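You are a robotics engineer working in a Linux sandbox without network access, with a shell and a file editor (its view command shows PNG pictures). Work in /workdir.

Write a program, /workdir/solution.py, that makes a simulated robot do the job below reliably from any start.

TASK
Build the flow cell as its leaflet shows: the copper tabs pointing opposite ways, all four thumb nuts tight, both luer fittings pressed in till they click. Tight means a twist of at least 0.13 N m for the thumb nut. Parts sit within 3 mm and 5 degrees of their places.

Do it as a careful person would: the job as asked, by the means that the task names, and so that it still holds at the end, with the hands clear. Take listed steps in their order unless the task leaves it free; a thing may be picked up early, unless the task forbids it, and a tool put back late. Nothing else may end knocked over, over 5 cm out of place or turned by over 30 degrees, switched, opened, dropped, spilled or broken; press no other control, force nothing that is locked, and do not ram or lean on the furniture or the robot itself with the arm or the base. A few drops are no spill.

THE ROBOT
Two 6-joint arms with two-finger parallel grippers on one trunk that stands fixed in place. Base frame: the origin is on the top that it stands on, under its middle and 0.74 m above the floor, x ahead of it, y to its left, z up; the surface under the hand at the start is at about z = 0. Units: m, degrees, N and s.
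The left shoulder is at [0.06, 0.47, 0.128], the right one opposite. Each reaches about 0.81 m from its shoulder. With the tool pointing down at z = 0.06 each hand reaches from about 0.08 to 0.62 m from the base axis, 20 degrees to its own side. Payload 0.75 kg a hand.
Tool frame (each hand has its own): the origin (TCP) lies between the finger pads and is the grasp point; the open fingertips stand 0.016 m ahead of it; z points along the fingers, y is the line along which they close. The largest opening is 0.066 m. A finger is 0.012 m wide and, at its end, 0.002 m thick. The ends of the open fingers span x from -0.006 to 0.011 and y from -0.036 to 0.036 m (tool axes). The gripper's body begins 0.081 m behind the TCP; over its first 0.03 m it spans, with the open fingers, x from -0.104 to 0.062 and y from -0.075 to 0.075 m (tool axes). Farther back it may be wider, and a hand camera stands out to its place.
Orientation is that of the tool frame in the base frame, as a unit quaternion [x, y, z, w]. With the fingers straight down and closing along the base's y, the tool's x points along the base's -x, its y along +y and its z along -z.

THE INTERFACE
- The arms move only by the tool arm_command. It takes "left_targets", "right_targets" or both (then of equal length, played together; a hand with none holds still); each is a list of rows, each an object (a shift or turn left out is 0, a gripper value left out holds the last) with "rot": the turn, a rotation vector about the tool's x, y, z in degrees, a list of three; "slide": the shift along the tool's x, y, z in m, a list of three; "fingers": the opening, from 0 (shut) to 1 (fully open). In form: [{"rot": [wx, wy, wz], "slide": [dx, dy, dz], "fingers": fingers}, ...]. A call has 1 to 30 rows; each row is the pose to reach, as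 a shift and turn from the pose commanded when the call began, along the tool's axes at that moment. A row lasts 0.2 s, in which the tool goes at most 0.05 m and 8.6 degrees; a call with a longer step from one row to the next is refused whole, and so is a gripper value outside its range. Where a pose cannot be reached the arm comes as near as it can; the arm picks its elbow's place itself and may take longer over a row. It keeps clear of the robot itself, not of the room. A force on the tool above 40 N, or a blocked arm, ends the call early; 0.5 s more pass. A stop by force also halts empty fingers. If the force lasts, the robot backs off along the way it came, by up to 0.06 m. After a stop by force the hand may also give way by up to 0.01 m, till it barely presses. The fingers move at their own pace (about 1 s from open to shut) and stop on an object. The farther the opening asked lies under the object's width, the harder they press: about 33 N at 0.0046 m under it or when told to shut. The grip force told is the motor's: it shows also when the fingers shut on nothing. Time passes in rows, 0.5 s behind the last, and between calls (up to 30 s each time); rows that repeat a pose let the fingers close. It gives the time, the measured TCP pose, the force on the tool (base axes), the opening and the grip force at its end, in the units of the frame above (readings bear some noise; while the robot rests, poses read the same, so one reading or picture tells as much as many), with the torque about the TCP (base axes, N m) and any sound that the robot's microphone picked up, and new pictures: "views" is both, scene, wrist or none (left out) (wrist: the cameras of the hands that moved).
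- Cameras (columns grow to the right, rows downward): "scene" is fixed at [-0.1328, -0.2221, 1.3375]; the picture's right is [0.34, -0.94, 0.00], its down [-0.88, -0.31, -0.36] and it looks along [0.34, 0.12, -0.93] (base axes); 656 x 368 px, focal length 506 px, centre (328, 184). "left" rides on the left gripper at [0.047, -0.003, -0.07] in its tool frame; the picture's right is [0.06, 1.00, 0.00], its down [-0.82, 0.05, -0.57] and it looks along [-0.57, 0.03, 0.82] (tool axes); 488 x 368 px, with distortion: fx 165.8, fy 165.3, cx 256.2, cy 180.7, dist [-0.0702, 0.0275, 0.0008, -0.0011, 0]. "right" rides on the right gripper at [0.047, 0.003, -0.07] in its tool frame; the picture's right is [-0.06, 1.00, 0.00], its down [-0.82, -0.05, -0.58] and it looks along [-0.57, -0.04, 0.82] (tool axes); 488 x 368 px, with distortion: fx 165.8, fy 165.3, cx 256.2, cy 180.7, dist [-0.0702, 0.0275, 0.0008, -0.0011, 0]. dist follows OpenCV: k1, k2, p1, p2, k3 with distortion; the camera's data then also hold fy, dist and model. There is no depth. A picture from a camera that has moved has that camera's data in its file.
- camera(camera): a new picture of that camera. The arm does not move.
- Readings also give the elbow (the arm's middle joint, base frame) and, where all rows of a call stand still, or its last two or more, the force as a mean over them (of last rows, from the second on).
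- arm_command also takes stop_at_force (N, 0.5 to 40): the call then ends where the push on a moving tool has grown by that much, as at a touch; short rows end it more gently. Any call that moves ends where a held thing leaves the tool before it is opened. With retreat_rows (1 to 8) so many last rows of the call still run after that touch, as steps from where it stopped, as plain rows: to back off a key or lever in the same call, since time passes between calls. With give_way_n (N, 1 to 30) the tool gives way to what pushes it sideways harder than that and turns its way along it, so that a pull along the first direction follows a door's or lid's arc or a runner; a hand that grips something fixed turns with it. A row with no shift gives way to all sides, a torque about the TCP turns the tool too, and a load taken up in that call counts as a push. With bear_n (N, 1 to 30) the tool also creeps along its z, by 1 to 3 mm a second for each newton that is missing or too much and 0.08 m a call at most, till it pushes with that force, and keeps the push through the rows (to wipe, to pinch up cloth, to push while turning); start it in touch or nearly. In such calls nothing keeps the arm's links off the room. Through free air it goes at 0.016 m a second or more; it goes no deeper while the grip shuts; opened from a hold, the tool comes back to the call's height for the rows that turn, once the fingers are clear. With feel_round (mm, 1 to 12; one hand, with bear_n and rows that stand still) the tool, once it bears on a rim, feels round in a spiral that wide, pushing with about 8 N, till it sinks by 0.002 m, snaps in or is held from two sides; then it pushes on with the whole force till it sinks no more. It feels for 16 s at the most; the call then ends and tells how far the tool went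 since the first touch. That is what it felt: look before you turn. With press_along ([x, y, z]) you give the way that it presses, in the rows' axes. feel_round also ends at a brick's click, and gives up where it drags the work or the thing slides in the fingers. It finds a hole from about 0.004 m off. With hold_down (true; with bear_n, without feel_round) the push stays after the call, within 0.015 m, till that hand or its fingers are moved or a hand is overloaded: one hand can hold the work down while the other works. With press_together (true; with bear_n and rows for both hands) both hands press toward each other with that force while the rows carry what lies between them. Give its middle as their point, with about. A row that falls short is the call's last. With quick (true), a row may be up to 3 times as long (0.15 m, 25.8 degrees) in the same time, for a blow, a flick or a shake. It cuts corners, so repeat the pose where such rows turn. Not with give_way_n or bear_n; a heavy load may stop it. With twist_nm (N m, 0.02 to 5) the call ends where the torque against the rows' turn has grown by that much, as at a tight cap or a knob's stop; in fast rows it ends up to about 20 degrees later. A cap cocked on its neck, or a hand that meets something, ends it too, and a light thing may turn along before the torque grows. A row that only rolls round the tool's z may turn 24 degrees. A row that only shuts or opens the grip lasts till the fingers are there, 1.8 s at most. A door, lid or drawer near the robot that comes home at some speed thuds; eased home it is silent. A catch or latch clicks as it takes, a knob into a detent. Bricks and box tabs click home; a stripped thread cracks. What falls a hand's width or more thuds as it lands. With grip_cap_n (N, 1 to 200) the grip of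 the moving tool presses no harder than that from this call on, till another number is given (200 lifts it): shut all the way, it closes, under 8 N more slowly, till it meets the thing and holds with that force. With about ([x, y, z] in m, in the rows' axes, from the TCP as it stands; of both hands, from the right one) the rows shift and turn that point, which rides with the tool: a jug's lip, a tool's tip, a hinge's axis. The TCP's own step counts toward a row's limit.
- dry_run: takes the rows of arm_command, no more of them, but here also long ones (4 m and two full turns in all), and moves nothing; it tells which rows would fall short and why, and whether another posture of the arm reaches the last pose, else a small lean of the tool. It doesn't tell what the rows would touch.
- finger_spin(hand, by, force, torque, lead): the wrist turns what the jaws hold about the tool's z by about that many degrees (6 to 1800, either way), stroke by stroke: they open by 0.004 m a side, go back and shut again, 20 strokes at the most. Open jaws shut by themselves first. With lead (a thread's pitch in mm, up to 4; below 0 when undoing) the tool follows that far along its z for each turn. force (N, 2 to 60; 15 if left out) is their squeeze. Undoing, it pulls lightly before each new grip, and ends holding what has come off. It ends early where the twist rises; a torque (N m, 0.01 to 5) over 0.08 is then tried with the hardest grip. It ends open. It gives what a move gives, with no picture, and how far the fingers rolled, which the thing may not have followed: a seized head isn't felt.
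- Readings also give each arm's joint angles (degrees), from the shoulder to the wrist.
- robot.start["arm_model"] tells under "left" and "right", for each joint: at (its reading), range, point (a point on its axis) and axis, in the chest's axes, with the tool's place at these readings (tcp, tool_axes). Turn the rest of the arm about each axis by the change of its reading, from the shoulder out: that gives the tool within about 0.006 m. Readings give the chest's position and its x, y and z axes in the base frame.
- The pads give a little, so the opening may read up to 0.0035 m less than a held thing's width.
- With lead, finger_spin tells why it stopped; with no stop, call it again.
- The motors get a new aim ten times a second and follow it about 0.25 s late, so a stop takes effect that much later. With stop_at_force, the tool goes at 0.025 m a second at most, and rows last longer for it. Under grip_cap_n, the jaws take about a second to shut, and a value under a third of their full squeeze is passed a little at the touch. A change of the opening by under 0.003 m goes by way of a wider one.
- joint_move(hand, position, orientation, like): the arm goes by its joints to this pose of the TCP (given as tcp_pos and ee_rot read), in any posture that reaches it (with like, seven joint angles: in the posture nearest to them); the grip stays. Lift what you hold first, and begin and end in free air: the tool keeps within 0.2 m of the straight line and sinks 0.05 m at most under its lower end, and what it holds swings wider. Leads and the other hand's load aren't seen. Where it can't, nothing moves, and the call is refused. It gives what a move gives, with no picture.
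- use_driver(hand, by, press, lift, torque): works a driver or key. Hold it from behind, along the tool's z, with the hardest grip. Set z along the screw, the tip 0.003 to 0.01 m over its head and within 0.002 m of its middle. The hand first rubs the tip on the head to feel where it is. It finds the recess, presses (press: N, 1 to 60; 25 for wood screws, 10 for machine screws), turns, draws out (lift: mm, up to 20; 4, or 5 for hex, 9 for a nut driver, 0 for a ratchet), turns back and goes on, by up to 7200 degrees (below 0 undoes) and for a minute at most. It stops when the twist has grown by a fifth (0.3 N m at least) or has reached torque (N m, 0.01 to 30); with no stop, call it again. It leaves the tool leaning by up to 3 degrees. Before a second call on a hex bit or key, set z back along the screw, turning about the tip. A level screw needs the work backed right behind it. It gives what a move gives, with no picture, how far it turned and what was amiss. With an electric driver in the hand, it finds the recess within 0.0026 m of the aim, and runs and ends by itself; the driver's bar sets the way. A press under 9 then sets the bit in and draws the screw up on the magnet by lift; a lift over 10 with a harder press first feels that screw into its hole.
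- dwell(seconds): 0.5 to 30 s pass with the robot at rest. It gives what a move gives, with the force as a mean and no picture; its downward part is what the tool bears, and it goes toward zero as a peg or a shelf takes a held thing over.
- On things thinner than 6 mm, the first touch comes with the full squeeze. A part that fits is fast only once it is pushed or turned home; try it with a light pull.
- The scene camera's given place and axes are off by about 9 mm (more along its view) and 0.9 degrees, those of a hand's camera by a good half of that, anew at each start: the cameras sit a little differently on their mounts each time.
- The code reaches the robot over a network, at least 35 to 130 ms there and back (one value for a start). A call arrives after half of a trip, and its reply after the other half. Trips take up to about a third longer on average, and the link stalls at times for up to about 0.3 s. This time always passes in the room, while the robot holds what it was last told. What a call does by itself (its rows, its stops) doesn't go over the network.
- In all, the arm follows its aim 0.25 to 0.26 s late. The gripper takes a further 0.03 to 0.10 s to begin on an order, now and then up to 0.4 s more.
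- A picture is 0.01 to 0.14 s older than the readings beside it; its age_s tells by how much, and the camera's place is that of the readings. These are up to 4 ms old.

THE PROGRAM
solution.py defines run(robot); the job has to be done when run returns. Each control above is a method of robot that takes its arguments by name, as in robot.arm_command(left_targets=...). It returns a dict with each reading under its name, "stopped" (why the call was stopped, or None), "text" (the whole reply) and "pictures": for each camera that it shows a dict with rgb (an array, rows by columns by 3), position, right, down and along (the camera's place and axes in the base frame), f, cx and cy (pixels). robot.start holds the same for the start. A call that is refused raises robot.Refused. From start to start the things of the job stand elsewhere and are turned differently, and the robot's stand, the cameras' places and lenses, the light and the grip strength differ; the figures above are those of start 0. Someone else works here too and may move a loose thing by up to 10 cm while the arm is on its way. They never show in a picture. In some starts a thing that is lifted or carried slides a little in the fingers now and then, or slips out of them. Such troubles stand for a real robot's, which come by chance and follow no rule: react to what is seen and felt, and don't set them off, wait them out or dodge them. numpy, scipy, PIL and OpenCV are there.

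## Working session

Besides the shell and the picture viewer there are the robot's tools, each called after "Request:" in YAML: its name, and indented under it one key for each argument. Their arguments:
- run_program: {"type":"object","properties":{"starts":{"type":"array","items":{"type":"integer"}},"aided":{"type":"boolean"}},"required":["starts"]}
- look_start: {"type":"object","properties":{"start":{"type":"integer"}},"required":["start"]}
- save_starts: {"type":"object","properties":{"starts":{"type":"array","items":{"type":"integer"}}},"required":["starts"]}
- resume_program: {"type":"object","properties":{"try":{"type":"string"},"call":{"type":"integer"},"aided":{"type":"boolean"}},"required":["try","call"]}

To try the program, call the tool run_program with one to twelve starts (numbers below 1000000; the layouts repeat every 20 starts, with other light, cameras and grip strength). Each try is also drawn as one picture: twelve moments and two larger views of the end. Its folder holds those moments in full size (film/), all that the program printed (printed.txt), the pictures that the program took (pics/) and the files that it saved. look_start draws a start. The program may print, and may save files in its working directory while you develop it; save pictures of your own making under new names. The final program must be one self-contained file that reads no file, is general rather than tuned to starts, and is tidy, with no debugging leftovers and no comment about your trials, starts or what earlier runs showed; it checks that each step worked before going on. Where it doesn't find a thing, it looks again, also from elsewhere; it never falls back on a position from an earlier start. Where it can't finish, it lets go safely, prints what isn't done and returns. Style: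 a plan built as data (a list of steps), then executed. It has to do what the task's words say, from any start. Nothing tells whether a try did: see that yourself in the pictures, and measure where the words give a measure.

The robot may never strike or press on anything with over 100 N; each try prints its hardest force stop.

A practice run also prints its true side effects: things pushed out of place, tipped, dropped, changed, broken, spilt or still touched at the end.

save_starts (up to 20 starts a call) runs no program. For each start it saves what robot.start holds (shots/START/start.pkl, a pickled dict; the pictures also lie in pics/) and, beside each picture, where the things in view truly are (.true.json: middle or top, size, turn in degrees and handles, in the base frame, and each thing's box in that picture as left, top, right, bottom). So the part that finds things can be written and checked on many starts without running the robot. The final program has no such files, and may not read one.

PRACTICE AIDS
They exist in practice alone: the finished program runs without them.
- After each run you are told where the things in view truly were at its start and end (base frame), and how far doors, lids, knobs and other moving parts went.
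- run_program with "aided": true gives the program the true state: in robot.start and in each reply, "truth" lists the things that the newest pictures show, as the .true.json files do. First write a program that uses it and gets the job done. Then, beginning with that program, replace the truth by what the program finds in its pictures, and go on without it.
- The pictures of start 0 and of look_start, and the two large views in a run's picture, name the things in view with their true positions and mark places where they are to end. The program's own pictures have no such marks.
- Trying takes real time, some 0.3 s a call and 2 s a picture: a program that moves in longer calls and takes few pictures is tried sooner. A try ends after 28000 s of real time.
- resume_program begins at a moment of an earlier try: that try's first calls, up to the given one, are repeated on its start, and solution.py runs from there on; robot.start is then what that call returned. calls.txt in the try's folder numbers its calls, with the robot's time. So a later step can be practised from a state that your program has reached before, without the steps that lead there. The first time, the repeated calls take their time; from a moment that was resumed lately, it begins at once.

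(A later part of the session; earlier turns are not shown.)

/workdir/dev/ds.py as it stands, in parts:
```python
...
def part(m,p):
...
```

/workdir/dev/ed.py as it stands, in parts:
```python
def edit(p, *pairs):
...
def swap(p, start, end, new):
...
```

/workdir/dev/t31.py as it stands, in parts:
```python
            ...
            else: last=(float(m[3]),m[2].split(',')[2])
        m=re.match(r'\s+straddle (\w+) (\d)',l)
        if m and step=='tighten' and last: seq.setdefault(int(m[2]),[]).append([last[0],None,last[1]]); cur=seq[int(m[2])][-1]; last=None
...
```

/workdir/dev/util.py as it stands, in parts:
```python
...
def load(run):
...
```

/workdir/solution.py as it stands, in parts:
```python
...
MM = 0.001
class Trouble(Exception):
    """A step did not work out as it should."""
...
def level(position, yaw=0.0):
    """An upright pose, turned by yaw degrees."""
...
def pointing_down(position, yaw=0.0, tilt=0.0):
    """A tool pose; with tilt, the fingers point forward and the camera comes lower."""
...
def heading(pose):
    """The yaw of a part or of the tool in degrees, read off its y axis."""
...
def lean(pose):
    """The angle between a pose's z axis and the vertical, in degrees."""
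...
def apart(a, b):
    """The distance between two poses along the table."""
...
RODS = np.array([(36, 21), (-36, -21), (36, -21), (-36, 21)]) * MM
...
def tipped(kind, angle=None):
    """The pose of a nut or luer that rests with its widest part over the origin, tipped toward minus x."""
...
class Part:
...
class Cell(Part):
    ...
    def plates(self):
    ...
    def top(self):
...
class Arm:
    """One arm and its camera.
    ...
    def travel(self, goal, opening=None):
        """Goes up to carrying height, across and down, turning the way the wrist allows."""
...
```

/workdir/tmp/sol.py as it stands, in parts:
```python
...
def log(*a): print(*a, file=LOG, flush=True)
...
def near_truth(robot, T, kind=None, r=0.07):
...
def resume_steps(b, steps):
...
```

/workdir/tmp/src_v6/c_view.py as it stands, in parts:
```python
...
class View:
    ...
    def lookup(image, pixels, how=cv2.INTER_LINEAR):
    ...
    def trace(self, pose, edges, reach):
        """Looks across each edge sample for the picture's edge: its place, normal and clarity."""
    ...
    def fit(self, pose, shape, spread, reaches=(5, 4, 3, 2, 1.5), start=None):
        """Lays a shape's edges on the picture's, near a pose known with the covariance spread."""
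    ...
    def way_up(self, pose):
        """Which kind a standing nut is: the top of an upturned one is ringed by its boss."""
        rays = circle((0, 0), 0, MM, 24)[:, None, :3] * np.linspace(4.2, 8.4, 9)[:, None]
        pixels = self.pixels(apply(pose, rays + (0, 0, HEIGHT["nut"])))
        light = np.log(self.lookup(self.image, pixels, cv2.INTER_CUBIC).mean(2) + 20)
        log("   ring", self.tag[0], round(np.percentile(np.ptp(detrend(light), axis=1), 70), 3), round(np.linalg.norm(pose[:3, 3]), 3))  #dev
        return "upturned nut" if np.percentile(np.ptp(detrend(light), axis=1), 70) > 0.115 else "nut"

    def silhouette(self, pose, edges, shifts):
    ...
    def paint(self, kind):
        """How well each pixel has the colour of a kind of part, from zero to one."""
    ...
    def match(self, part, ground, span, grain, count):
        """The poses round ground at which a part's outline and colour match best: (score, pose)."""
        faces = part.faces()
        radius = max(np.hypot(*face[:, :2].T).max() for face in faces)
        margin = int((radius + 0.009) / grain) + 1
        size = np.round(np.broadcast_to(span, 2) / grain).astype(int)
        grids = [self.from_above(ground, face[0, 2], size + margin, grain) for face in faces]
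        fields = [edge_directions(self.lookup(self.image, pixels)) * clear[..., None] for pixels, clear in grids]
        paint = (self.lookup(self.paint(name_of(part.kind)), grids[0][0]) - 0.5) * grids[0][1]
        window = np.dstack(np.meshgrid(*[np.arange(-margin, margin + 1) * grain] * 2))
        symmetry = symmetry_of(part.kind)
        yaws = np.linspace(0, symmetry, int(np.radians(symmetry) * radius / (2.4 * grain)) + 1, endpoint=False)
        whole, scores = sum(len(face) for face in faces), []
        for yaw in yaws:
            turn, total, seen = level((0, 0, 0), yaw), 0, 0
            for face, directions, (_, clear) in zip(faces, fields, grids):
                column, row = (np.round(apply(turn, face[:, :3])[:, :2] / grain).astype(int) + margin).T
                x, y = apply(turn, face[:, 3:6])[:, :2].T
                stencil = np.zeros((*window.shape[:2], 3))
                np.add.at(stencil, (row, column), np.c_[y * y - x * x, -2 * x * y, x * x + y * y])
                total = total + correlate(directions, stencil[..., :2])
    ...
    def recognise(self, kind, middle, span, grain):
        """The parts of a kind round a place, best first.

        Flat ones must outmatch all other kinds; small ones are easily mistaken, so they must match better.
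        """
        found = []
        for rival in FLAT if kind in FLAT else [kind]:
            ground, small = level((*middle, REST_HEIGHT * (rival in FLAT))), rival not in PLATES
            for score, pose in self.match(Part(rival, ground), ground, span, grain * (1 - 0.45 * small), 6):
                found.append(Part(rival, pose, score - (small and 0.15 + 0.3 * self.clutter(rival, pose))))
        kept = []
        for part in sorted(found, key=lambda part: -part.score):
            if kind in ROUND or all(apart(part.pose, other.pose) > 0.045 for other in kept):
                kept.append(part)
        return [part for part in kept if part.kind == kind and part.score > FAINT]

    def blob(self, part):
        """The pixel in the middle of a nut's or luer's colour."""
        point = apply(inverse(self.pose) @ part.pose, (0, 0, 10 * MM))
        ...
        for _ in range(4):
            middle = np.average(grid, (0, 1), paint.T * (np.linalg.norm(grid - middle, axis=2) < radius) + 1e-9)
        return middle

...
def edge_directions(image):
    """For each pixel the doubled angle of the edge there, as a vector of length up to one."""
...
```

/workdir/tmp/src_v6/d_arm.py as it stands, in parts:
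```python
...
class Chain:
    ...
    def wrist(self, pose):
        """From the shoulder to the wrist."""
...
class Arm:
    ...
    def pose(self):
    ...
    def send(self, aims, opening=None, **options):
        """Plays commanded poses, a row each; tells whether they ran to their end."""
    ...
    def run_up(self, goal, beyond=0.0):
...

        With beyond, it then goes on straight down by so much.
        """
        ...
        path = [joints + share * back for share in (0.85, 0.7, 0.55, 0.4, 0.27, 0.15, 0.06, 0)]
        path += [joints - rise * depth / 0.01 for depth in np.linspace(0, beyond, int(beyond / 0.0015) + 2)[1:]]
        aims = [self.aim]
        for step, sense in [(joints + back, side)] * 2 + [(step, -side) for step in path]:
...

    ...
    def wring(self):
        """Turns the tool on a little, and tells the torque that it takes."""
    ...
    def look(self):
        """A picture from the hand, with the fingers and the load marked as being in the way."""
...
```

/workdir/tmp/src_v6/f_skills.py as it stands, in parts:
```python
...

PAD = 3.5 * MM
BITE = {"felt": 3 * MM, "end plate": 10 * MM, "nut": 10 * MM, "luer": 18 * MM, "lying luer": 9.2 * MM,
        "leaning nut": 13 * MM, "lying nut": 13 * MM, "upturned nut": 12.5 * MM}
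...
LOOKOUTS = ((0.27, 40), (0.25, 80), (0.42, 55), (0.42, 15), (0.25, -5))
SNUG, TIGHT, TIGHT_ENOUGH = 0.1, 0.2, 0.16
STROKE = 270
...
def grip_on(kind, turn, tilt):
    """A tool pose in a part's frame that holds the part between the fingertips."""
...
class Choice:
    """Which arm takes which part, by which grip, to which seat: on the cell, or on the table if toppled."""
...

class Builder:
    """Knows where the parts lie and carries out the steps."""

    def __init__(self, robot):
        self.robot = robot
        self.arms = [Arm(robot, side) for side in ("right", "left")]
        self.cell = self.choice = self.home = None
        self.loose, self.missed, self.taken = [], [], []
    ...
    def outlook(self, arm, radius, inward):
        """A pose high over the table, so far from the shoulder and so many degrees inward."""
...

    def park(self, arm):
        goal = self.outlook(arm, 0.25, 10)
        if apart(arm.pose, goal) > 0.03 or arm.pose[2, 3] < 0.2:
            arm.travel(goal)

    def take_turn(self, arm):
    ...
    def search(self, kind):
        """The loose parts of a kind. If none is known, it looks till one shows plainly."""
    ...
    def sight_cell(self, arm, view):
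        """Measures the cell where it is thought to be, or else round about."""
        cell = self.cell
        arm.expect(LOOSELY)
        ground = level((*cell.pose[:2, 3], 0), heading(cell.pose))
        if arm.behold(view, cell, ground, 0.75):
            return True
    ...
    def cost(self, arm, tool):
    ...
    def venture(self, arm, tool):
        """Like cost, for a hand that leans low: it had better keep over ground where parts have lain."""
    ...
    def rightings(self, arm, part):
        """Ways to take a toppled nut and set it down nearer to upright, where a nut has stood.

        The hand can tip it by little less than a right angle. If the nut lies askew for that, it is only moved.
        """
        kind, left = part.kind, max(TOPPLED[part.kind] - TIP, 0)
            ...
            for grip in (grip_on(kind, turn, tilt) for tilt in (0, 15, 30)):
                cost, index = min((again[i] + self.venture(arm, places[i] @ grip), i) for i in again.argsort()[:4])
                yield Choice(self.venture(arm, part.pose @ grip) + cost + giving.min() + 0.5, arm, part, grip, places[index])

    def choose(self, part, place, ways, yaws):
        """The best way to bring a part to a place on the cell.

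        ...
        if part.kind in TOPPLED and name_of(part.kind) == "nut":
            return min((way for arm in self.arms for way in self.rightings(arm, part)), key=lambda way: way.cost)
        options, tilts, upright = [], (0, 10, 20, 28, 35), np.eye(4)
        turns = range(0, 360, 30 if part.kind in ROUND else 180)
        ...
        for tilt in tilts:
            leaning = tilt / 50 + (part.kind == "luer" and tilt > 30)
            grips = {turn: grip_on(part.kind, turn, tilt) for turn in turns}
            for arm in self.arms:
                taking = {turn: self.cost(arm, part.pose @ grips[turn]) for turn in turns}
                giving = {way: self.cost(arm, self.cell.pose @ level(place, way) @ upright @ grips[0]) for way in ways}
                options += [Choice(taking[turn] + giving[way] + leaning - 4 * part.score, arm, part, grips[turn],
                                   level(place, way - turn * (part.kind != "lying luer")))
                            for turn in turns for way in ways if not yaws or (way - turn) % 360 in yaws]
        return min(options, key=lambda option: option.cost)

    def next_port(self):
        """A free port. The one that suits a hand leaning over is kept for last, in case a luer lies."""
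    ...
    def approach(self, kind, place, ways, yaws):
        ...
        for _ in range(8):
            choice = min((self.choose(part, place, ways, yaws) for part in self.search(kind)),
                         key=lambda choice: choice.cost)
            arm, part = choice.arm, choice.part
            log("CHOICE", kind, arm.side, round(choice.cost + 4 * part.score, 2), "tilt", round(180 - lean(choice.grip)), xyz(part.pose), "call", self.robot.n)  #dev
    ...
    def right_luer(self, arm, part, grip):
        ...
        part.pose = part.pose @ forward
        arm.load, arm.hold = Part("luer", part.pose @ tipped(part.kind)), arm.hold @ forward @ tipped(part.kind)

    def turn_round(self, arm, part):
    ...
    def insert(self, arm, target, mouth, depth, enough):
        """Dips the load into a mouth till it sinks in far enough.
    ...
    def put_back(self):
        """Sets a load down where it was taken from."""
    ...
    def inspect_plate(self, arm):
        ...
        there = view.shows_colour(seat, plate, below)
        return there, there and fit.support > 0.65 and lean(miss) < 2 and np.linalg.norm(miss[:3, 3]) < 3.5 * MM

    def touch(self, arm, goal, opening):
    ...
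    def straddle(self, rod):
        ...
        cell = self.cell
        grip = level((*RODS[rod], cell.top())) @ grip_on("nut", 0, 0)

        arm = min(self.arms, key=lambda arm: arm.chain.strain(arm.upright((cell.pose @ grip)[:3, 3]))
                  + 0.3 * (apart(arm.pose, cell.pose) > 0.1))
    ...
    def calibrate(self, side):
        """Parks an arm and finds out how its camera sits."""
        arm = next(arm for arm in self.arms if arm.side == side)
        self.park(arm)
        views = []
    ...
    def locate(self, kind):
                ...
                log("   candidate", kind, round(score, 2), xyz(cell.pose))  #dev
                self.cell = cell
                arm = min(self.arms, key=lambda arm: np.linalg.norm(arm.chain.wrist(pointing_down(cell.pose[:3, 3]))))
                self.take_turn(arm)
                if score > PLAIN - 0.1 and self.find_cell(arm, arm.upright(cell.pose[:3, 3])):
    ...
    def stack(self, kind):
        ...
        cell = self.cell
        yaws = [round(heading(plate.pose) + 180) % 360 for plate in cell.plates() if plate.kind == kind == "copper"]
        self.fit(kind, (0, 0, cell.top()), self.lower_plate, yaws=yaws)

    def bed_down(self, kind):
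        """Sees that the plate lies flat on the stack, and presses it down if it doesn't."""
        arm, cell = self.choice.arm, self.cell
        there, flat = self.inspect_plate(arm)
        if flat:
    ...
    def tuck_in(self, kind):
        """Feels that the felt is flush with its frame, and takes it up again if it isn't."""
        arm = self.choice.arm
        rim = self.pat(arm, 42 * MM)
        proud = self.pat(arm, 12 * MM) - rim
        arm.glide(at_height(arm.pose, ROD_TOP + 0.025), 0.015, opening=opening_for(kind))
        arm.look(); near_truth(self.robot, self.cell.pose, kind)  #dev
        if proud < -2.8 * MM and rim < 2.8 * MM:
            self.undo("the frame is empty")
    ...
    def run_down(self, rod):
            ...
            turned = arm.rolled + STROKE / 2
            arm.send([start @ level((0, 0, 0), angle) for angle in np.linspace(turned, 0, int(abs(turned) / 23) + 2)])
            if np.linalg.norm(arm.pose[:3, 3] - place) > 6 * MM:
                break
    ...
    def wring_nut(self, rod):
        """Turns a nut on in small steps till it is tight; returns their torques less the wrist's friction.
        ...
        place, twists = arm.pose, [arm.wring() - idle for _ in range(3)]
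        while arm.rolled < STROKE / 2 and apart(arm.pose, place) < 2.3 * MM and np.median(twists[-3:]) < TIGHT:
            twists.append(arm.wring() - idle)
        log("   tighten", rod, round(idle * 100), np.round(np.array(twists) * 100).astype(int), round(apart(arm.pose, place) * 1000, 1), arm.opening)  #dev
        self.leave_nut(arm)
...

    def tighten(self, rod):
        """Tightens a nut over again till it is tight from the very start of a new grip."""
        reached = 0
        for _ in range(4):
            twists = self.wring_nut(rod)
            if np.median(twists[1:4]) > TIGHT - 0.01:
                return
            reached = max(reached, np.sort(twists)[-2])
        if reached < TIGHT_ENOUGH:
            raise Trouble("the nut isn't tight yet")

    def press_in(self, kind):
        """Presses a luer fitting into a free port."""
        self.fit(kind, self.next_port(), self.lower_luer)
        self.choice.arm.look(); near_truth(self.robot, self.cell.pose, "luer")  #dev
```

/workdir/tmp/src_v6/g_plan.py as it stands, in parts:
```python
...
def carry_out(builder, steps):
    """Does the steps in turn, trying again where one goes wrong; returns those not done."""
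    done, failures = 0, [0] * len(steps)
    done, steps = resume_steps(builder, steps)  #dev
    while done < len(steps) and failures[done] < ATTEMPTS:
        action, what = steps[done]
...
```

```bash
cd /workdir/dev; cat > /tmp/e1.py <<'E'
from ed import *
edit('c_view.py',
('''        fields = [edge_directions(self.lookup(self.image, pixels)) * clear[..., None] for pixels, clear in grids]
''','''        fields = [edge_directions(self.lookup(self.image, pixels)) * clear[..., None]
                  for pixels, clear in grids]
'''),
('''        yaws = np.linspace(0, symmetry, int(np.radians(symmetry) * radius / (2.4 * grain)) + 1, endpoint=False)
''','''        headings = int(np.radians(symmetry) * radius / (2.4 * grain)) + 1
        yaws = np.linspace(0, symmetry, headings, endpoint=False)
'''),
('''            middle = np.average(grid, (0, 1), paint.T * (np.linalg.norm(grid - middle, axis=2) < radius) + 1e-9)
''','''            near = np.linalg.norm(grid - middle, axis=2) < radius
            middle = np.average(grid, (0, 1), paint.T * near + 1e-9)
'''),
('''        log("   ring", self.tag[0], round(np.percentile(np.ptp(detrend(light), axis=1), 70), 3), round(np.linalg.norm(pose[:3, 3]), 3))  #dev
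        return "upturned nut" if np.percentile(np.ptp(detrend(light), axis=1), 70) > 0.115 else "nut"
''','''        ring = np.percentile(np.ptp(detrend(light), axis=1), 70)
        log("   ring", self.tag[0], round(ring, 3), round(np.linalg.norm(pose[:3, 3]), 3))  #dev
        return "upturned nut" if ring > 0.1 else "nut"
'''),
('''        Flat ones must outmatch all other kinds; small ones are easily mistaken, so they must match better.
''','''        Flat ones must outmatch all other kinds. Small ones are easily mistaken for something
        else, so they must match better.
'''))
edit('d_arm.py',
('''        path += [joints - rise * depth / 0.01 for depth in np.linspace(0, beyond, int(beyond / 0.0015) + 2)[1:]]
''','''        depths = np.linspace(0, beyond, int(beyond / 0.0015) + 2)[1:]
        path += [joints - rise * depth / 0.01 for depth in depths]
'''))
edit('f_skills.py',
('''        The hand can tip it by little less than a right angle. If the nut lies askew for that, it is only moved.
''','''        The hand can tip it by a little less than a right angle. If the nut lies askew for that,
        it is only moved.
'''),
('''                cost, index = min((again[i] + self.venture(arm, places[i] @ grip), i) for i in again.argsort()[:4])
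                yield Choice(self.venture(arm, part.pose @ grip) + cost + giving.min() + 0.5, arm, part, grip, places[index])
''','''                cost, index = min((again[i] + self.venture(arm, places[i] @ grip), i)
                                  for i in again.argsort()[:4])
                cost += self.venture(arm, part.pose @ grip) + giving.min() + 0.5
                yield Choice(cost, arm, part, grip, places[index])
'''),
('''            return min((way for arm in self.arms for way in self.rightings(arm, part)), key=lambda way: way.cost)
''','''            return cheapest(way for arm in self.arms for way in self.rightings(arm, part))
'''),
('''            leaning = tilt / 50 + (part.kind == "luer" and tilt > 30)
''','''            extra = tilt / 50 + (part.kind == "luer" and tilt > 30) - 4 * part.score
'''),
('''                giving = {way: self.cost(arm, self.cell.pose @ level(place, way) @ upright @ grips[0]) for way in ways}
                options += [Choice(taking[turn] + giving[way] + leaning - 4 * part.score, arm, part, grips[turn],
''','''                giving = {way: self.cost(arm, self.cell.pose @ level(place, way) @ upright @ grips[0])
                          for way in ways}
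                options += [Choice(taking[turn] + giving[way] + extra, arm, part, grips[turn],
'''),
('''        return min(options, key=lambda option: option.cost)
''','''        return cheapest(options)
'''),
('''class Builder:
''','''def cheapest(choices):
    return min(choices, key=lambda choice: choice.cost)


class Builder:
'''),
('''            choice = min((self.choose(part, place, ways, yaws) for part in self.search(kind)),
                         key=lambda choice: choice.cost)
''','''            choice = cheapest(self.choose(part, place, ways, yaws) for part in self.search(kind))
'''),
('''        arm.load, arm.hold = Part("luer", part.pose @ tipped(part.kind)), arm.hold @ forward @ tipped(part.kind)
''','''        arm.load = Part("luer", part.pose @ tipped(part.kind))
        arm.hold = arm.hold @ forward @ tipped(part.kind)
'''),
('''        return there, there and fit.support > 0.65 and lean(miss) < 2 and np.linalg.norm(miss[:3, 3]) < 3.5 * MM
''','''        seated = lean(miss) < 2 and np.linalg.norm(miss[:3, 3]) < 3.5 * MM
        return there, there and seated and fit.support > 0.65
'''),
('''                self.cell = cell
                arm = min(self.arms, key=lambda arm: np.linalg.norm(arm.chain.wrist(pointing_down(cell.pose[:3, 3]))))
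''','''                self.cell, over = cell, pointing_down(cell.pose[:3, 3])
                arm = min(self.arms, key=lambda arm: np.linalg.norm(arm.chain.wrist(over)))
'''),
('''        cell = self.cell
        yaws = [round(heading(plate.pose) + 180) % 360 for plate in cell.plates() if plate.kind == kind == "copper"]
        self.fit(kind, (0, 0, cell.top()), self.lower_plate, yaws=yaws)
''','''        yaws = [round(heading(plate.pose) + 180) % 360
                for plate in self.cell.plates() if plate.kind == kind == "copper"]
        self.fit(kind, (0, 0, self.cell.top()), self.lower_plate, yaws=yaws)
'''),
('''        arm, cell = self.choice.arm, self.cell
        there, flat''','''        arm = self.choice.arm
        there, flat'''),
('''            arm.send([start @ level((0, 0, 0), angle) for angle in np.linspace(turned, 0, int(abs(turned) / 23) + 2)])
''','''            angles = np.linspace(turned, 0, int(abs(turned) / 23) + 2)
            arm.send([start @ level((0, 0, 0), angle) for angle in angles])
'''),
('''        while arm.rolled < STROKE / 2 and apart(arm.pose, place) < 2.3 * MM and np.median(twists[-3:]) < TIGHT:
            twists.append(arm.wring() - idle)
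''','''        while np.median(twists[-3:]) < TIGHT:
            if arm.rolled >= STROKE / 2 or apart(arm.pose, place) >= 2.3 * MM:
                break
            twists.append(arm.wring() - idle)
'''),
('''        grip = level((*RODS[rod], cell.top())) @ grip_on("nut", 0, 0)

        arm = min''','''        grip = level((*RODS[rod], cell.top())) @ grip_on("nut", 0, 0)
        arm = min'''),
('''        self.fit(kind, self.next_port(), self.lower_luer)
        self.choice.arm.look(); near_truth(self.robot, self.cell.pose, "luer")  #dev
''','''        self.fit(kind, self.next_port(), self.lower_luer)
        self.robot.camera(camera=self.choice.arm.side); near_truth(self.robot, self.cell.pose, "luer")  #dev
'''),
('''        arm.look(); near_truth(self.robot, self.cell.pose, kind)  #dev
''','''        self.robot.camera(camera=arm.side); near_truth(self.robot, self.cell.pose, kind)  #dev
'''))
E
python3 - <<'E'
import sys; sys.path.insert(0,'/workdir/dev'); exec(open('/tmp/e1.py').read())
E
cd ..; python3 dev/build.py final; python3 dev/lint.py; tail -55 solution.py; cat dev/tr.sh dev/dr.sh; grep -h "TROUBLE" runs/030*/trace.txt | sort | uniq -c | sort -rn
```

```text
1992 lines
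undefined self top
1992 lines; >100: 62 >110: 0
            raise Trouble("the nut isn't tight yet")

    def press_in(self, kind):
        """Presses a luer fitting into a free port."""
        self.fit(kind, self.next_port(), self.lower_luer)


# ---------------------------------------------------------------- the plan

def layers(*kinds):
    return [(action, kind) for kind in kinds for action in ("stack", "bed_down")]


PLAN = [
    ("calibrate", "right"),
    ("calibrate", "left"),
    ("locate", "cell"),
    *layers("copper", "graphite", "gasket", "frame", "membrane", "frame"),
    ("inlay", "felt"),
    ("tuck_in", "felt"),
    *layers("gasket", "graphite", "copper", "end plate"),
    *[(action, rod) for rod in range(len(RODS)) for action in ("put_on", "run_down")],
    *[("tighten", rod) for _ in range(2) for rod in range(len(RODS))],
    *[("press_in", "luer") for _ in PORTS],
]
ATTEMPTS = 6


def carry_out(builder, steps):
    """Does the steps in turn, trying again where one goes wrong; returns those not done."""
    done, failures = 0, [0] * len(steps)
    while done < len(steps) and failures[done] < ATTEMPTS:
        action, what = steps[done]
        try:
            if failures[done] % 3 == 2:
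                builder.put_back()
            getattr(builder, action)(what)
            done += 1
        except (Trouble, builder.robot.Refused) as trouble:
            print(f"{action} {what}: {trouble}")
            failures[done] += 1
            done -= isinstance(trouble, Missing)
    return steps[done:]


def run(robot):
    builder = Builder(robot)
    left = carry_out(builder, PLAN)
    try:
        builder.put_back()
    except Dropped as trouble:
        print(trouble)
    builder.take_turn(None)
    print("Not done: " + ", ".join(f"{action} {what}" for action, what in left) if left
          else "The flow cell is built.")
#!/bin/bash
# tr.sh RUN [from-pattern] [n] : compact trace
awk '/ camera /{n=$2; next} /^      ->|settle|SAVED/{next} /^   load/{l=" | load " $2 " " $3; next} /^   learn/{printf "%s learn %s %s %s %s%s\n", n,$2,$3,$4,$5,l; l=""; next} /NOT SEEN/{print n, $0 l; l=""; next} {print}' /workdir/runs/$1/trace.txt | tr -s ' ' | cut -c1-190
#!/bin/bash
bash /workdir/dev/tr.sh $1 | grep -E "STEP drop|TROUBLE|NOW|PUT|RELEASED|stance|ring|CHOICE|NOT SEEN|at grip|width|force|DROP|nut 0|nut 1" | sed -e 's/learn //' -e 's/ innov//' | cut -c1-150
      6 TROUBLE press_in luer the fingers didn't get hold of the luer
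      5 TROUBLE stack end plate no end plate is to be seen
      4 TROUBLE tighten 0 the nut isn't tight yet
      4 TROUBLE press_in luer the luer didn't click
      4 TROUBLE press_in luer the fingers didn't get hold of the lying luer
      2 TROUBLE tighten 3 the nut isn't tight yet
      2 TROUBLE stack copper the copper slipped out of the fingers
      1 TROUBLE tighten 2 the nut isn't tight yet
      1 TROUBLE tighten 2 the fingers didn't get round the nut
      1 TROUBLE stack end plate the end plate slipped out of the fingers
      1 TROUBLE run_down 3 the nut isn't down yet
      1 TROUBLE run_down 1 the nut isn't down yet
      1 TROUBLE run_down 0 the nut isn't down yet
      1 TROUBLE press_in luer the luer won't go in
      1 TROUBLE inlay felt the fingers didn't get hold of the felt
```

```bash
cd /workdir; for d in runs/030*; do echo $d $(grep -h "width" $d/trace.txt | awk '$2>0.018 && $2<0.022{s+=$3;n++} END{printf "%.0f", s/n}') $(grep -c "^   tighten" $d/trace.txt) $(grep -c "isn't tight" $d/trace.txt); done; r=$(grep -l "isn't tight" runs/030*/trace.txt | head -1); echo $r; grep -h -A1 "^   tighten" $r | grep -v "^--" | grep -v "SAVED\|camera" | tr -s ' ' | cut -c1-200 | head -50
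```

```text
runs/030_start205 31 11 0
runs/030_start206 23 26 0
runs/030_start207 33 17 0
runs/030_start211 0 0
runs/030_start212 33 20 0
runs/030_start213 20 38 2
runs/030_start214 32 19 0
runs/030_start215 33 14 0
runs/030_start216 27 25 0
runs/030_start217 21 25 0
runs/030_start218 21 50 5
runs/030_start219 25 21 0
runs/030_start213/trace.txt
 tighten 0 6 [ 6 4 9 6 14 14 16 16 16 18 14 7 1 15 17 12 15 2 13 17 19 1 4] 2.5 0.0195
 tighten 0 5 [17 5 10] 3.3 0.0196
 tighten 0 8 [17 12 2 3] 2.8 0.0198
 tighten 0 8 [12 12 4 2] 2.4 0.0196
 tighten 1 6 [ 7 14 12 15 18 21 19 12 8 1 12 16 10 11 6 11 19 18 9] 2.6 0.0196
 tighten 1 6 [ 7 21 14 5] 2.7 0.0197
 tighten 1 6 [ 2 16 19] 2.8 0.0199
 tighten 1 6 [ 4 17 19 11 13] 2.6 0.02
 tighten 2 5 [10 9 14 19 21 18 6] 2.9 0.0198
 tighten 2 6 [16 11 6] 2.6 0.0199
 tighten 2 7 [15 -3 7 12] 3.1 0.0188
 tighten 2 6 [16 14 10] 2.7 0.0199
 tighten 2 5 [17 10 6 8 15 19 16 13 7 12] 2.4 0.0194
 tighten 2 7 [16 13 4] 2.4 0.0197
TROUBLE tighten 2 the nut isn't tight yet
 tighten 2 8 [14 20 15] 5.4 0.02
 tighten 2 7 [17 20 16 8 10] 3.3 0.019
 tighten 2 7 [ 9 23 15] 2.5 0.0201
 tighten 3 8 [15 12 13 17 17 -1 10] 3.2 0.019
 tighten 3 7 [13 6 12 15] 3.0 0.0197
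 tighten 3 8 [ 9 12 4 16] 2.5 0.0199
 tighten 3 9 [10 6 2 9 19] 2.6 0.0198
TROUBLE tighten 3 the nut isn't tight yet
 tighten 3 7 [13 5 -4 11 23 16 11 -1 11 16 14 13 4 5 21 15 13] 2.7 0.0202
 tighten 3 7 [15 -1 5] 2.8 0.0193
 tighten 3 7 [17 10 5] 3.1 0.0197
 tighten 3 7 [16 13 10 0] 3.0 0.0199
 tighten 0 6 [14 21 23] 1.2 0.0196
 tighten 1 6 [ 9 12 14 23 21] 1.3 0.0195
 tighten 1 6 [21 17 12 18] 2.5 0.0194
 tighten 1 6 [21 15 15 7] 2.7 0.0194
 tighten 1 6 [11 22 17] 2.8 0.0202
 tighten 2 8 [ 3 19 14 5 6] 3.2 0.0191
 tighten 2 6 [ 5 14 19] 2.4 0.0198
 tighten 2 6 [ 4 14 20 18] 2.6 0.02
 tighten 2 7 [ 5 9 16 15 7 6] 3.2 0.0191
 tighten 3 7 [17 20 15 16 8 1 17 17 11 5 -1 12 13 12 7 11 5 19 21 5 14] 2.9 0.0194
 tighten 3 7 [ 1 9 15] 2.7 0.0197
 tighten 3 4 [ 6 10 17 22 17 11 12 20 20] 2.6 0.0197
 tighten 3 7 [ 2 9 11 3 20] 3.1 0.019awk: cmd. line:1: (FILENAME=- FNR=11) fatal: division by zero attempted
```

```bash
cd /workdir; cat > /tmp/g.py <<'E'
import pickle,glob,re,numpy as np
for d in sorted(glob.glob('runs/03[0]*'))+sorted(glob.glob('runs/028*')):
    f=open(d+'/log.pkl','rb'); g={'left':[],'right':[]}
    while True:
        try: n,kw,r=pickle.load(f)
        except Exception: break
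        for s in g:
            if r.get(s+'_grip_force',0)>10 and 0.017<r[s+'_grip_width']<0.06: g[s].append(r[s+'_grip_force'])
    reached=[];cur=[]
    for l in open(d+'/trace.txt'):
        if l.startswith('STEP'):
            if len(cur)==4: reached.append(max(cur))
            cur=[]
        m=re.match(r'   tighten \d+ -?\d+ \[(.*?)\]',l)
        if m: cur.append(sorted(map(int,m[1].split()))[-2])
    print(d[5:],{s:round(float(np.median(v)),1) if v else None for s,v in g.items()},reached)
E
python3 /tmp/g.py
```

```text
030_start205 {'left': 30.9, 'right': 31.0} []
030_start206 {'left': 23.0, 'right': 23.0} [21, 21, 26, 20, 22]
030_start207 {'left': 33.0, 'right': 33.0} [33]
030_start211 {'left': 32.9, 'right': 32.9} []
030_start212 {'left': 32.9, 'right': 32.9} [24, 29, 26]
030_start213 {'left': 20.0, 'right': 20.0} [18, 19, 17, 17, 21, 21, 18, 20]
030_start214 {'left': None, 'right': 32.0} [26, 27]
030_start215 {'left': 32.9, 'right': 33.0} []
030_start216 {'left': 26.9, 'right': 27.0} [19, 24, 24, 21, 24]
030_start217 {'left': None, 'right': 20.9} [22, 19, 25]
030_start218 {'left': 20.9, 'right': 21.0} [19, 19, 22, 18, 15, 15, 15, 19, 25, 20, 17, 20]
030_start219 {'left': 24.9, 'right': 25.0} [22, 22, 23]
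028_start101 {'left': None, 'right': 23.0} []
028_start104 {'left': None, 'right': 27.0} []
028_start105 {'left': None, 'right': 33.0} []
028_start106 {'left': 33.0, 'right': 33.1} []
028_start107 {'left': None, 'right': 25.0} []
028_start108 {'left': 27.0, 'right': None} []
```

```bash
cd /workdir; grep -h -E "^   tighten|TROUBLE|straddle" runs/030_start218/trace.txt | tr -s ' ' | cut -c1-150 | awk '/straddle/{s=$0; next} {print $0, "|", s; s=""}' | sed 's/ straddle//' | tail -56; python3 dev/t31.py 030_start218 | tail -12
```

```text
 tighten 0 8 [ 7 10 10 10 9 12 16 11 17 9 4 3 15 17 18 19 19 15] 3.1 0.0198 |  right 0 -131 [-1.1 0.1 -1.4] 179.6
 tighten 0 8 [18 19 18] 2.8 0.0193 |  right 0 -131 [-0.7 -1. -2.2] 179.7
 tighten 0 9 [22 19 14 6] 2.8 0.0201 |  right 0 -130 [-1.1 1.1 -4.3] 179.5
 tighten 0 8 [15 12 16 11] 2.7 0.0195 |  right 0 -130 [-0.2 -0. -2.2] 179.7
 tighten 1 9 [ 3 12 6 11 7 10 14 15 16 15 17 15 16 6] 2.6 0.0197 |  right 1 -131 [-0.4 0.2 -0.4] 179.8
 tighten 1 7 [ 8 20 26 19 26] 2.1 0.0198 |  right 1 -131 [-0.5 0.1 -1.3] 180.0
 tighten 2 9 [ 6 5 6 8 8 8 11 12 1 14 11 10 10 9 16 13 18 16 17 19 11 7 6 8 16 22 5 15 8] 2.7 0.0192 |  right 2 -131 [-0.3 1. -2.2] 179.7
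 tighten 2 8 [17 10 11] 2.6 0.0193 |  right 2 -131 [ 0.2 -1.4 -2.2] 179.6
 tighten 2 9 [15 13 12 8] 2.4 0.0199 |  right 2 -131 [-0.9 -0.2 -4.2] 179.5
 tighten 2 6 [21 19 11 13] 2.9 0.0194 |  right 2 -131 [-0.8 -1.6 -3.1] 179.7
 tighten 3 8 [ 9 9 9 10 15 15 19 16 18 18 9] 2.7 0.0194 |  right 3 -131 [-0.6 -1.1 -1.2] 179.6
 tighten 3 9 [10 11 1 12] 2.4 0.0195 |  right 3 -131 [-0.8 0. 0.1] 179.7
 tighten 3 9 [16 7 4 18 22 24] 1.8 0.0195 |  right 3 -131 [ 0.2 0.1 -0.2] 179.9
 tighten 3 8 [20 17 16 11 8 20 18 15 10 4 16 21 20] 1.6 0.0198 |  right 3 -131 [-0.9 1.1 -1.6] 179.9
 tighten 0 10 [ 3 2 3 5 17 17 12] 2.5 0.02 |  right 0 -131 [-0.5 0.6 -4.1] 179.8
 tighten 0 8 [18 15 7] 2.5 0.0202 |  right 0 -131 [-0.2 1.1 0.1] 179.8
 tighten 0 10 [18 16 19] 3.2 0.0196 |  right 0 -131 [-0.1 -0.1 -1.5] 179.5
 tighten 0 11 [15 15 10] 2.8 0.0201 |  right 0 -131 [ 0. 0.1 -0.2] 179.7
TROUBLE tighten 0 the nut isn't tight yet | 
 tighten 0 9 [21 13 13] 2.6 0.0195 |  right 0 -131 [-0.5 -0.7 -3.3] 179.5
 tighten 0 9 [15 16 9] 2.8 0.0199 |  right 0 -131 [-0.7 0.2 -1.9] 179.9
 tighten 0 8 [15 12 13] 2.9 0.0189 |  right 0 -131 [ 1.2 -2.2 -3.2] 179.7
 tighten 0 9 [18 14 10] 2.6 0.0202 |  right 0 -131 [-0.1 -0.4 -3. ] 179.7
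TROUBLE tighten 0 the nut isn't tight yet | 
 tighten 0 9 [19 14 10] 3.0 0.0195 |  right 0 -131 [-0.4 -1.3 -1.8] 179.6
 tighten 0 8 [16 13 15] 2.9 0.0193 |  right 0 -131 [ 0.3 -0.7 -0.5] 179.8
 tighten 0 11 [15 12 10] 2.4 0.0191 |  right 0 -131 [-0.8 -1. -2.1] 179.5
 tighten 0 8 [18 11 8] 2.8 0.0198 |  right 0 -132 [0.7 0.1 0.9] 179.8
TROUBLE tighten 0 the nut isn't tight yet | 
 tighten 0 9 [20 12 10] 2.9 0.0194 |  right 0 -131 [-0.5 0.6 -0.3] 179.9
 tighten 0 8 [22 15 11] 2.7 0.02 |  right 0 -132 [-0. 1.6 -0.4] 179.9
 tighten 0 8 [23 15 10] 3.1 0.02 |  right 0 -131 [-0.8 0.9 -0.7] 179.9
 tighten 0 8 [21 1 10] 2.4 0.0193 |  right 0 -132 [ 0.6 -1. -2. ] 180.0
TROUBLE tighten 0 the nut isn't tight yet | 
 tighten 0 8 [21 18 9] 3.1 0.0196 |  right 0 -132 [-1.8 -0.4 -2.4] 179.8
 tighten 0 8 [19 14 19] 2.6 0.0194 |  right 0 -132 [-0.6 -1.5 -3.3] 179.7
 tighten 0 9 [18 1 10] 2.9 0.0189 |  right 0 -132 [ 0.2 -1.7 -1.5] 179.8
 tighten 0 8 [16 15 11] 2.8 0.0199 |  right 0 -131 [-0. 0. 0.4] 179.9
 tighten 1 9 [-1 15 6 5 6 14 12 4] 2.8 0.0197 |  right 1 -131 [-0.4 0.3 -0.4] 179.9
 tighten 1 7 [27 17 11 10 9 25 21] 2.3 0.0199 |  right 1 -131 [-0.6 1.3 -0.3] 179.7
 tighten 1 9 [15 17 0] 2.4 0.0199 |  right 1 -131 [ 1. -0.3 -0.1] 179.9
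 tighten 1 10 [16 16 13 5 7 16 21 11 7 6 20 14 11 8 8 21 17 9] 2.5 0.0198 |  right 1 -131 [-0.6 -1.2 -0.9] 179.8
 tighten 2 10 [17 12 2] 3.1 0.0194 |  right 2 -131 [1.1 0.2 0.5] 179.9
 tighten 2 8 [18 19 13] 2.9 0.0201 |  right 2 -131 [ 0. -0.2 0.8] 179.7
 tighten 2 7 [21 20 10] 2.5 0.0198 |  right 2 -131 [ 0.1 -0.5 -3.8] 179.5
 tighten 2 9 [18 17 13] 2.3 0.0198 |  right 2 -131 [-0.4 -1. -0.4] 179.8
 tighten 3 10 [ 3 14 15 13 1] 3.2 0.0194 |  right 3 -131 [-1. -0.2 -1. ] 179.9
 tighten 3 8 [ 3 10 18] 2.5 0.0198 |  right 3 -131 [-0.8 -0.2 0. ] 179.9
 tighten 3 8 [ 4 9 18 17] 2.4 0.0198 |  right 3 -131 [-0.7 1. -0.7] 179.6
 tighten 3 8 [ 8 9 16 18 17] 2.5 0.0197 |  right 3 -131 [-0.3 0.6 -0.9] 179.9
TROUBLE tighten 3 the nut isn't tight yet | 
 tighten 3 9 [11 3 5 22 14 5 4 10 20 16 9 10 3 13 15 11 6 0 9 16 19 8] 2.6 0.0196 |  right 3 -131 [-0.9 0.1 -1.2] 179.6
 tighten 3 8 [15 2 5] 3.0 0.0197 |  right 3 -131 [ 0.4 -1.1 -0.8] 179.8
 tighten 3 9 [16 1 5] 3.1 0.0193 |  right 3 -131 [ 1.3 -1. -1.2] 179.7
 tighten 3 10 [19 12 6 5 14 20 14 12 3 12 17 12 5 4 8 19 15 16] 2.5 0.0195 |  right 3 -131 [-0.7 0.2 0. ] 179.9
030_start218
   0  0.077 0:(18|19) 68:(3|19) 70:(4|22) 74:(4|16) 75:(7|17) 98:(3|18) 98:(3|19) 98:(3|15) 98:(3|21) 98:(3|16) 98:(3|15) 98:(3|18) 98:(3|19) 98:(3|16) 98:(3|15) 98:(3|18) 98:(3|20) 98:(3|22) 98:(3|23) 
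   1  0.077 0:(14|17) 60:(5|26) 76:(8|15) 84:(7|27) 84:(3|17) 84:(18|20)
   2  0.077 0:(29|22) 102:(3|17) 103:(4|15) 105:(4|21)
   3  0.077 0:(11|19) 53:(4|12) 54:(6|24) 62:(13|21)
```

```bash
cd /workdir/dev; cat > /tmp/e1.py <<'E'
from ed import *
swap('f_skills.py','    def tighten(self, rod):','    def press_in(','''    def tighten(self, rod):
        """Tightens a nut over again till it is tight from the very start of a new grip.

        Weak fingers slip before that; then the twist at which they do has to be enough.
        """
        peaks = []
        for _ in range(4):
            twists = self.wring_nut(rod)
            if np.median(twists[1:4]) > TIGHT - 0.01:
                return
            peaks.append(max(twists))
        if np.median(peaks) < TIGHT_ENOUGH:
            raise Trouble("the nut isn't tight yet")

''')
edit('f_skills.py',('SNUG, TIGHT, TIGHT_ENOUGH = 0.1, 0.2, 0.16','SNUG, TIGHT, TIGHT_ENOUGH = 0.1, 0.2, 0.155'),
('''        self.arms = [Arm(robot, side) for side in ("right", "left")]
''','''        self.arms = [Arm(robot, side) for side in SIDES]
'''),
('''        arm = next(arm for arm in self.arms if arm.side == side)
''','''        arm = self.arms[SIDES.index(side)]
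'''),
('''PAD = 3.5 * MM
''','''SIDES = ("right", "left")
PAD = 3.5 * MM
'''),
('''    def park(self, arm):
        goal = self.outlook(arm, 0.25, 10)
        if apart(arm.pose, goal) > 0.03 or arm.pose[2, 3] < 0.2:
            arm.travel(goal)
''','''    def park(self, arm):
        """Takes an arm out of the way, unless it is there already; tells whether it got there."""
        goal = self.outlook(arm, 0.25, 10)
        return (apart(arm.pose, goal) < 0.03 and arm.pose[2, 3] > 0.2) or arm.travel(goal)
'''))
open('/workdir/src/f_skills.py','a').write('''
    def withdraw(self, side):
        """Sets down what is still held, and takes a hand clear of the work."""
        self.put_back()
        if not self.park(self.arms[SIDES.index(side)]):
            raise Trouble(f"the {side} arm was stopped on its way")
''')
edit('g_plan.py',
('''    ("calibrate", "right"),
    ("calibrate", "left"),
''','''    *[("calibrate", side) for side in SIDES],
'''),
('''ATTEMPTS = 6
''','''ENDING = [("withdraw", side) for side in SIDES]
ATTEMPTS = 6
'''),
('''        except (Trouble, builder.robot.Refused) as trouble:
''','''        except (Trouble, builder.robot.Refused, np.linalg.LinAlgError) as trouble:
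'''),
('''    done, steps = resume_steps(builder, steps)  #dev
''','''    if steps is not ENDING: done, steps = resume_steps(builder, steps)  #dev
'''),
('''    try:
        builder.put_back()
    except Dropped as trouble:
        print(trouble)
    builder.take_turn(None)
''','''    left += carry_out(builder, ENDING)
'''))
E
python3 - <<'E'
import sys; sys.path.insert(0,'/workdir/dev'); exec(open('/tmp/e1.py').read())
E
cd ..; python3 dev/build.py final; python3 dev/lint.py; tail -50 solution.py; python3 dev/build.py
```

```text
1998 lines
undefined self top
1998 lines; >100: 62 >110: 0
        """Sets down what is still held, and takes a hand clear of the work."""
        self.put_back()
        if not self.park(self.arms[SIDES.index(side)]):
            raise Trouble(f"the {side} arm was stopped on its way")


# ---------------------------------------------------------------- the plan

def layers(*kinds):
    return [(action, kind) for kind in kinds for action in ("stack", "bed_down")]


PLAN = [
    *[("calibrate", side) for side in SIDES],
    ("locate", "cell"),
    *layers("copper", "graphite", "gasket", "frame", "membrane", "frame"),
    ("inlay", "felt"),
    ("tuck_in", "felt"),
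    *layers("gasket", "graphite", "copper", "end plate"),
    *[(action, rod) for rod in range(len(RODS)) for action in ("put_on", "run_down")],
    *[("tighten", rod) for _ in range(2) for rod in range(len(RODS))],
    *[("press_in", "luer") for _ in PORTS],
]
ENDING = [("withdraw", side) for side in SIDES]
ATTEMPTS = 6


def carry_out(builder, steps):
    """Does the steps in turn, trying again where one goes wrong; returns those not done."""
    done, failures = 0, [0] * len(steps)
    while done < len(steps) and failures[done] < ATTEMPTS:
        action, what = steps[done]
        try:
            if failures[done] % 3 == 2:
                builder.put_back()
            getattr(builder, action)(what)
            done += 1
        except (Trouble, builder.robot.Refused, np.linalg.LinAlgError) as trouble:
            print(f"{action} {what}: {trouble}")
            failures[done] += 1
            done -= isinstance(trouble, Missing)
    return steps[done:]


def run(robot):
    builder = Builder(robot)
    left = carry_out(builder, PLAN)
    left += carry_out(builder, ENDING)
    print("Not done: " + ", ".join(f"{action} {what}" for action, what in left) if left
          else "The flow cell is built.")
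2134 lines
```

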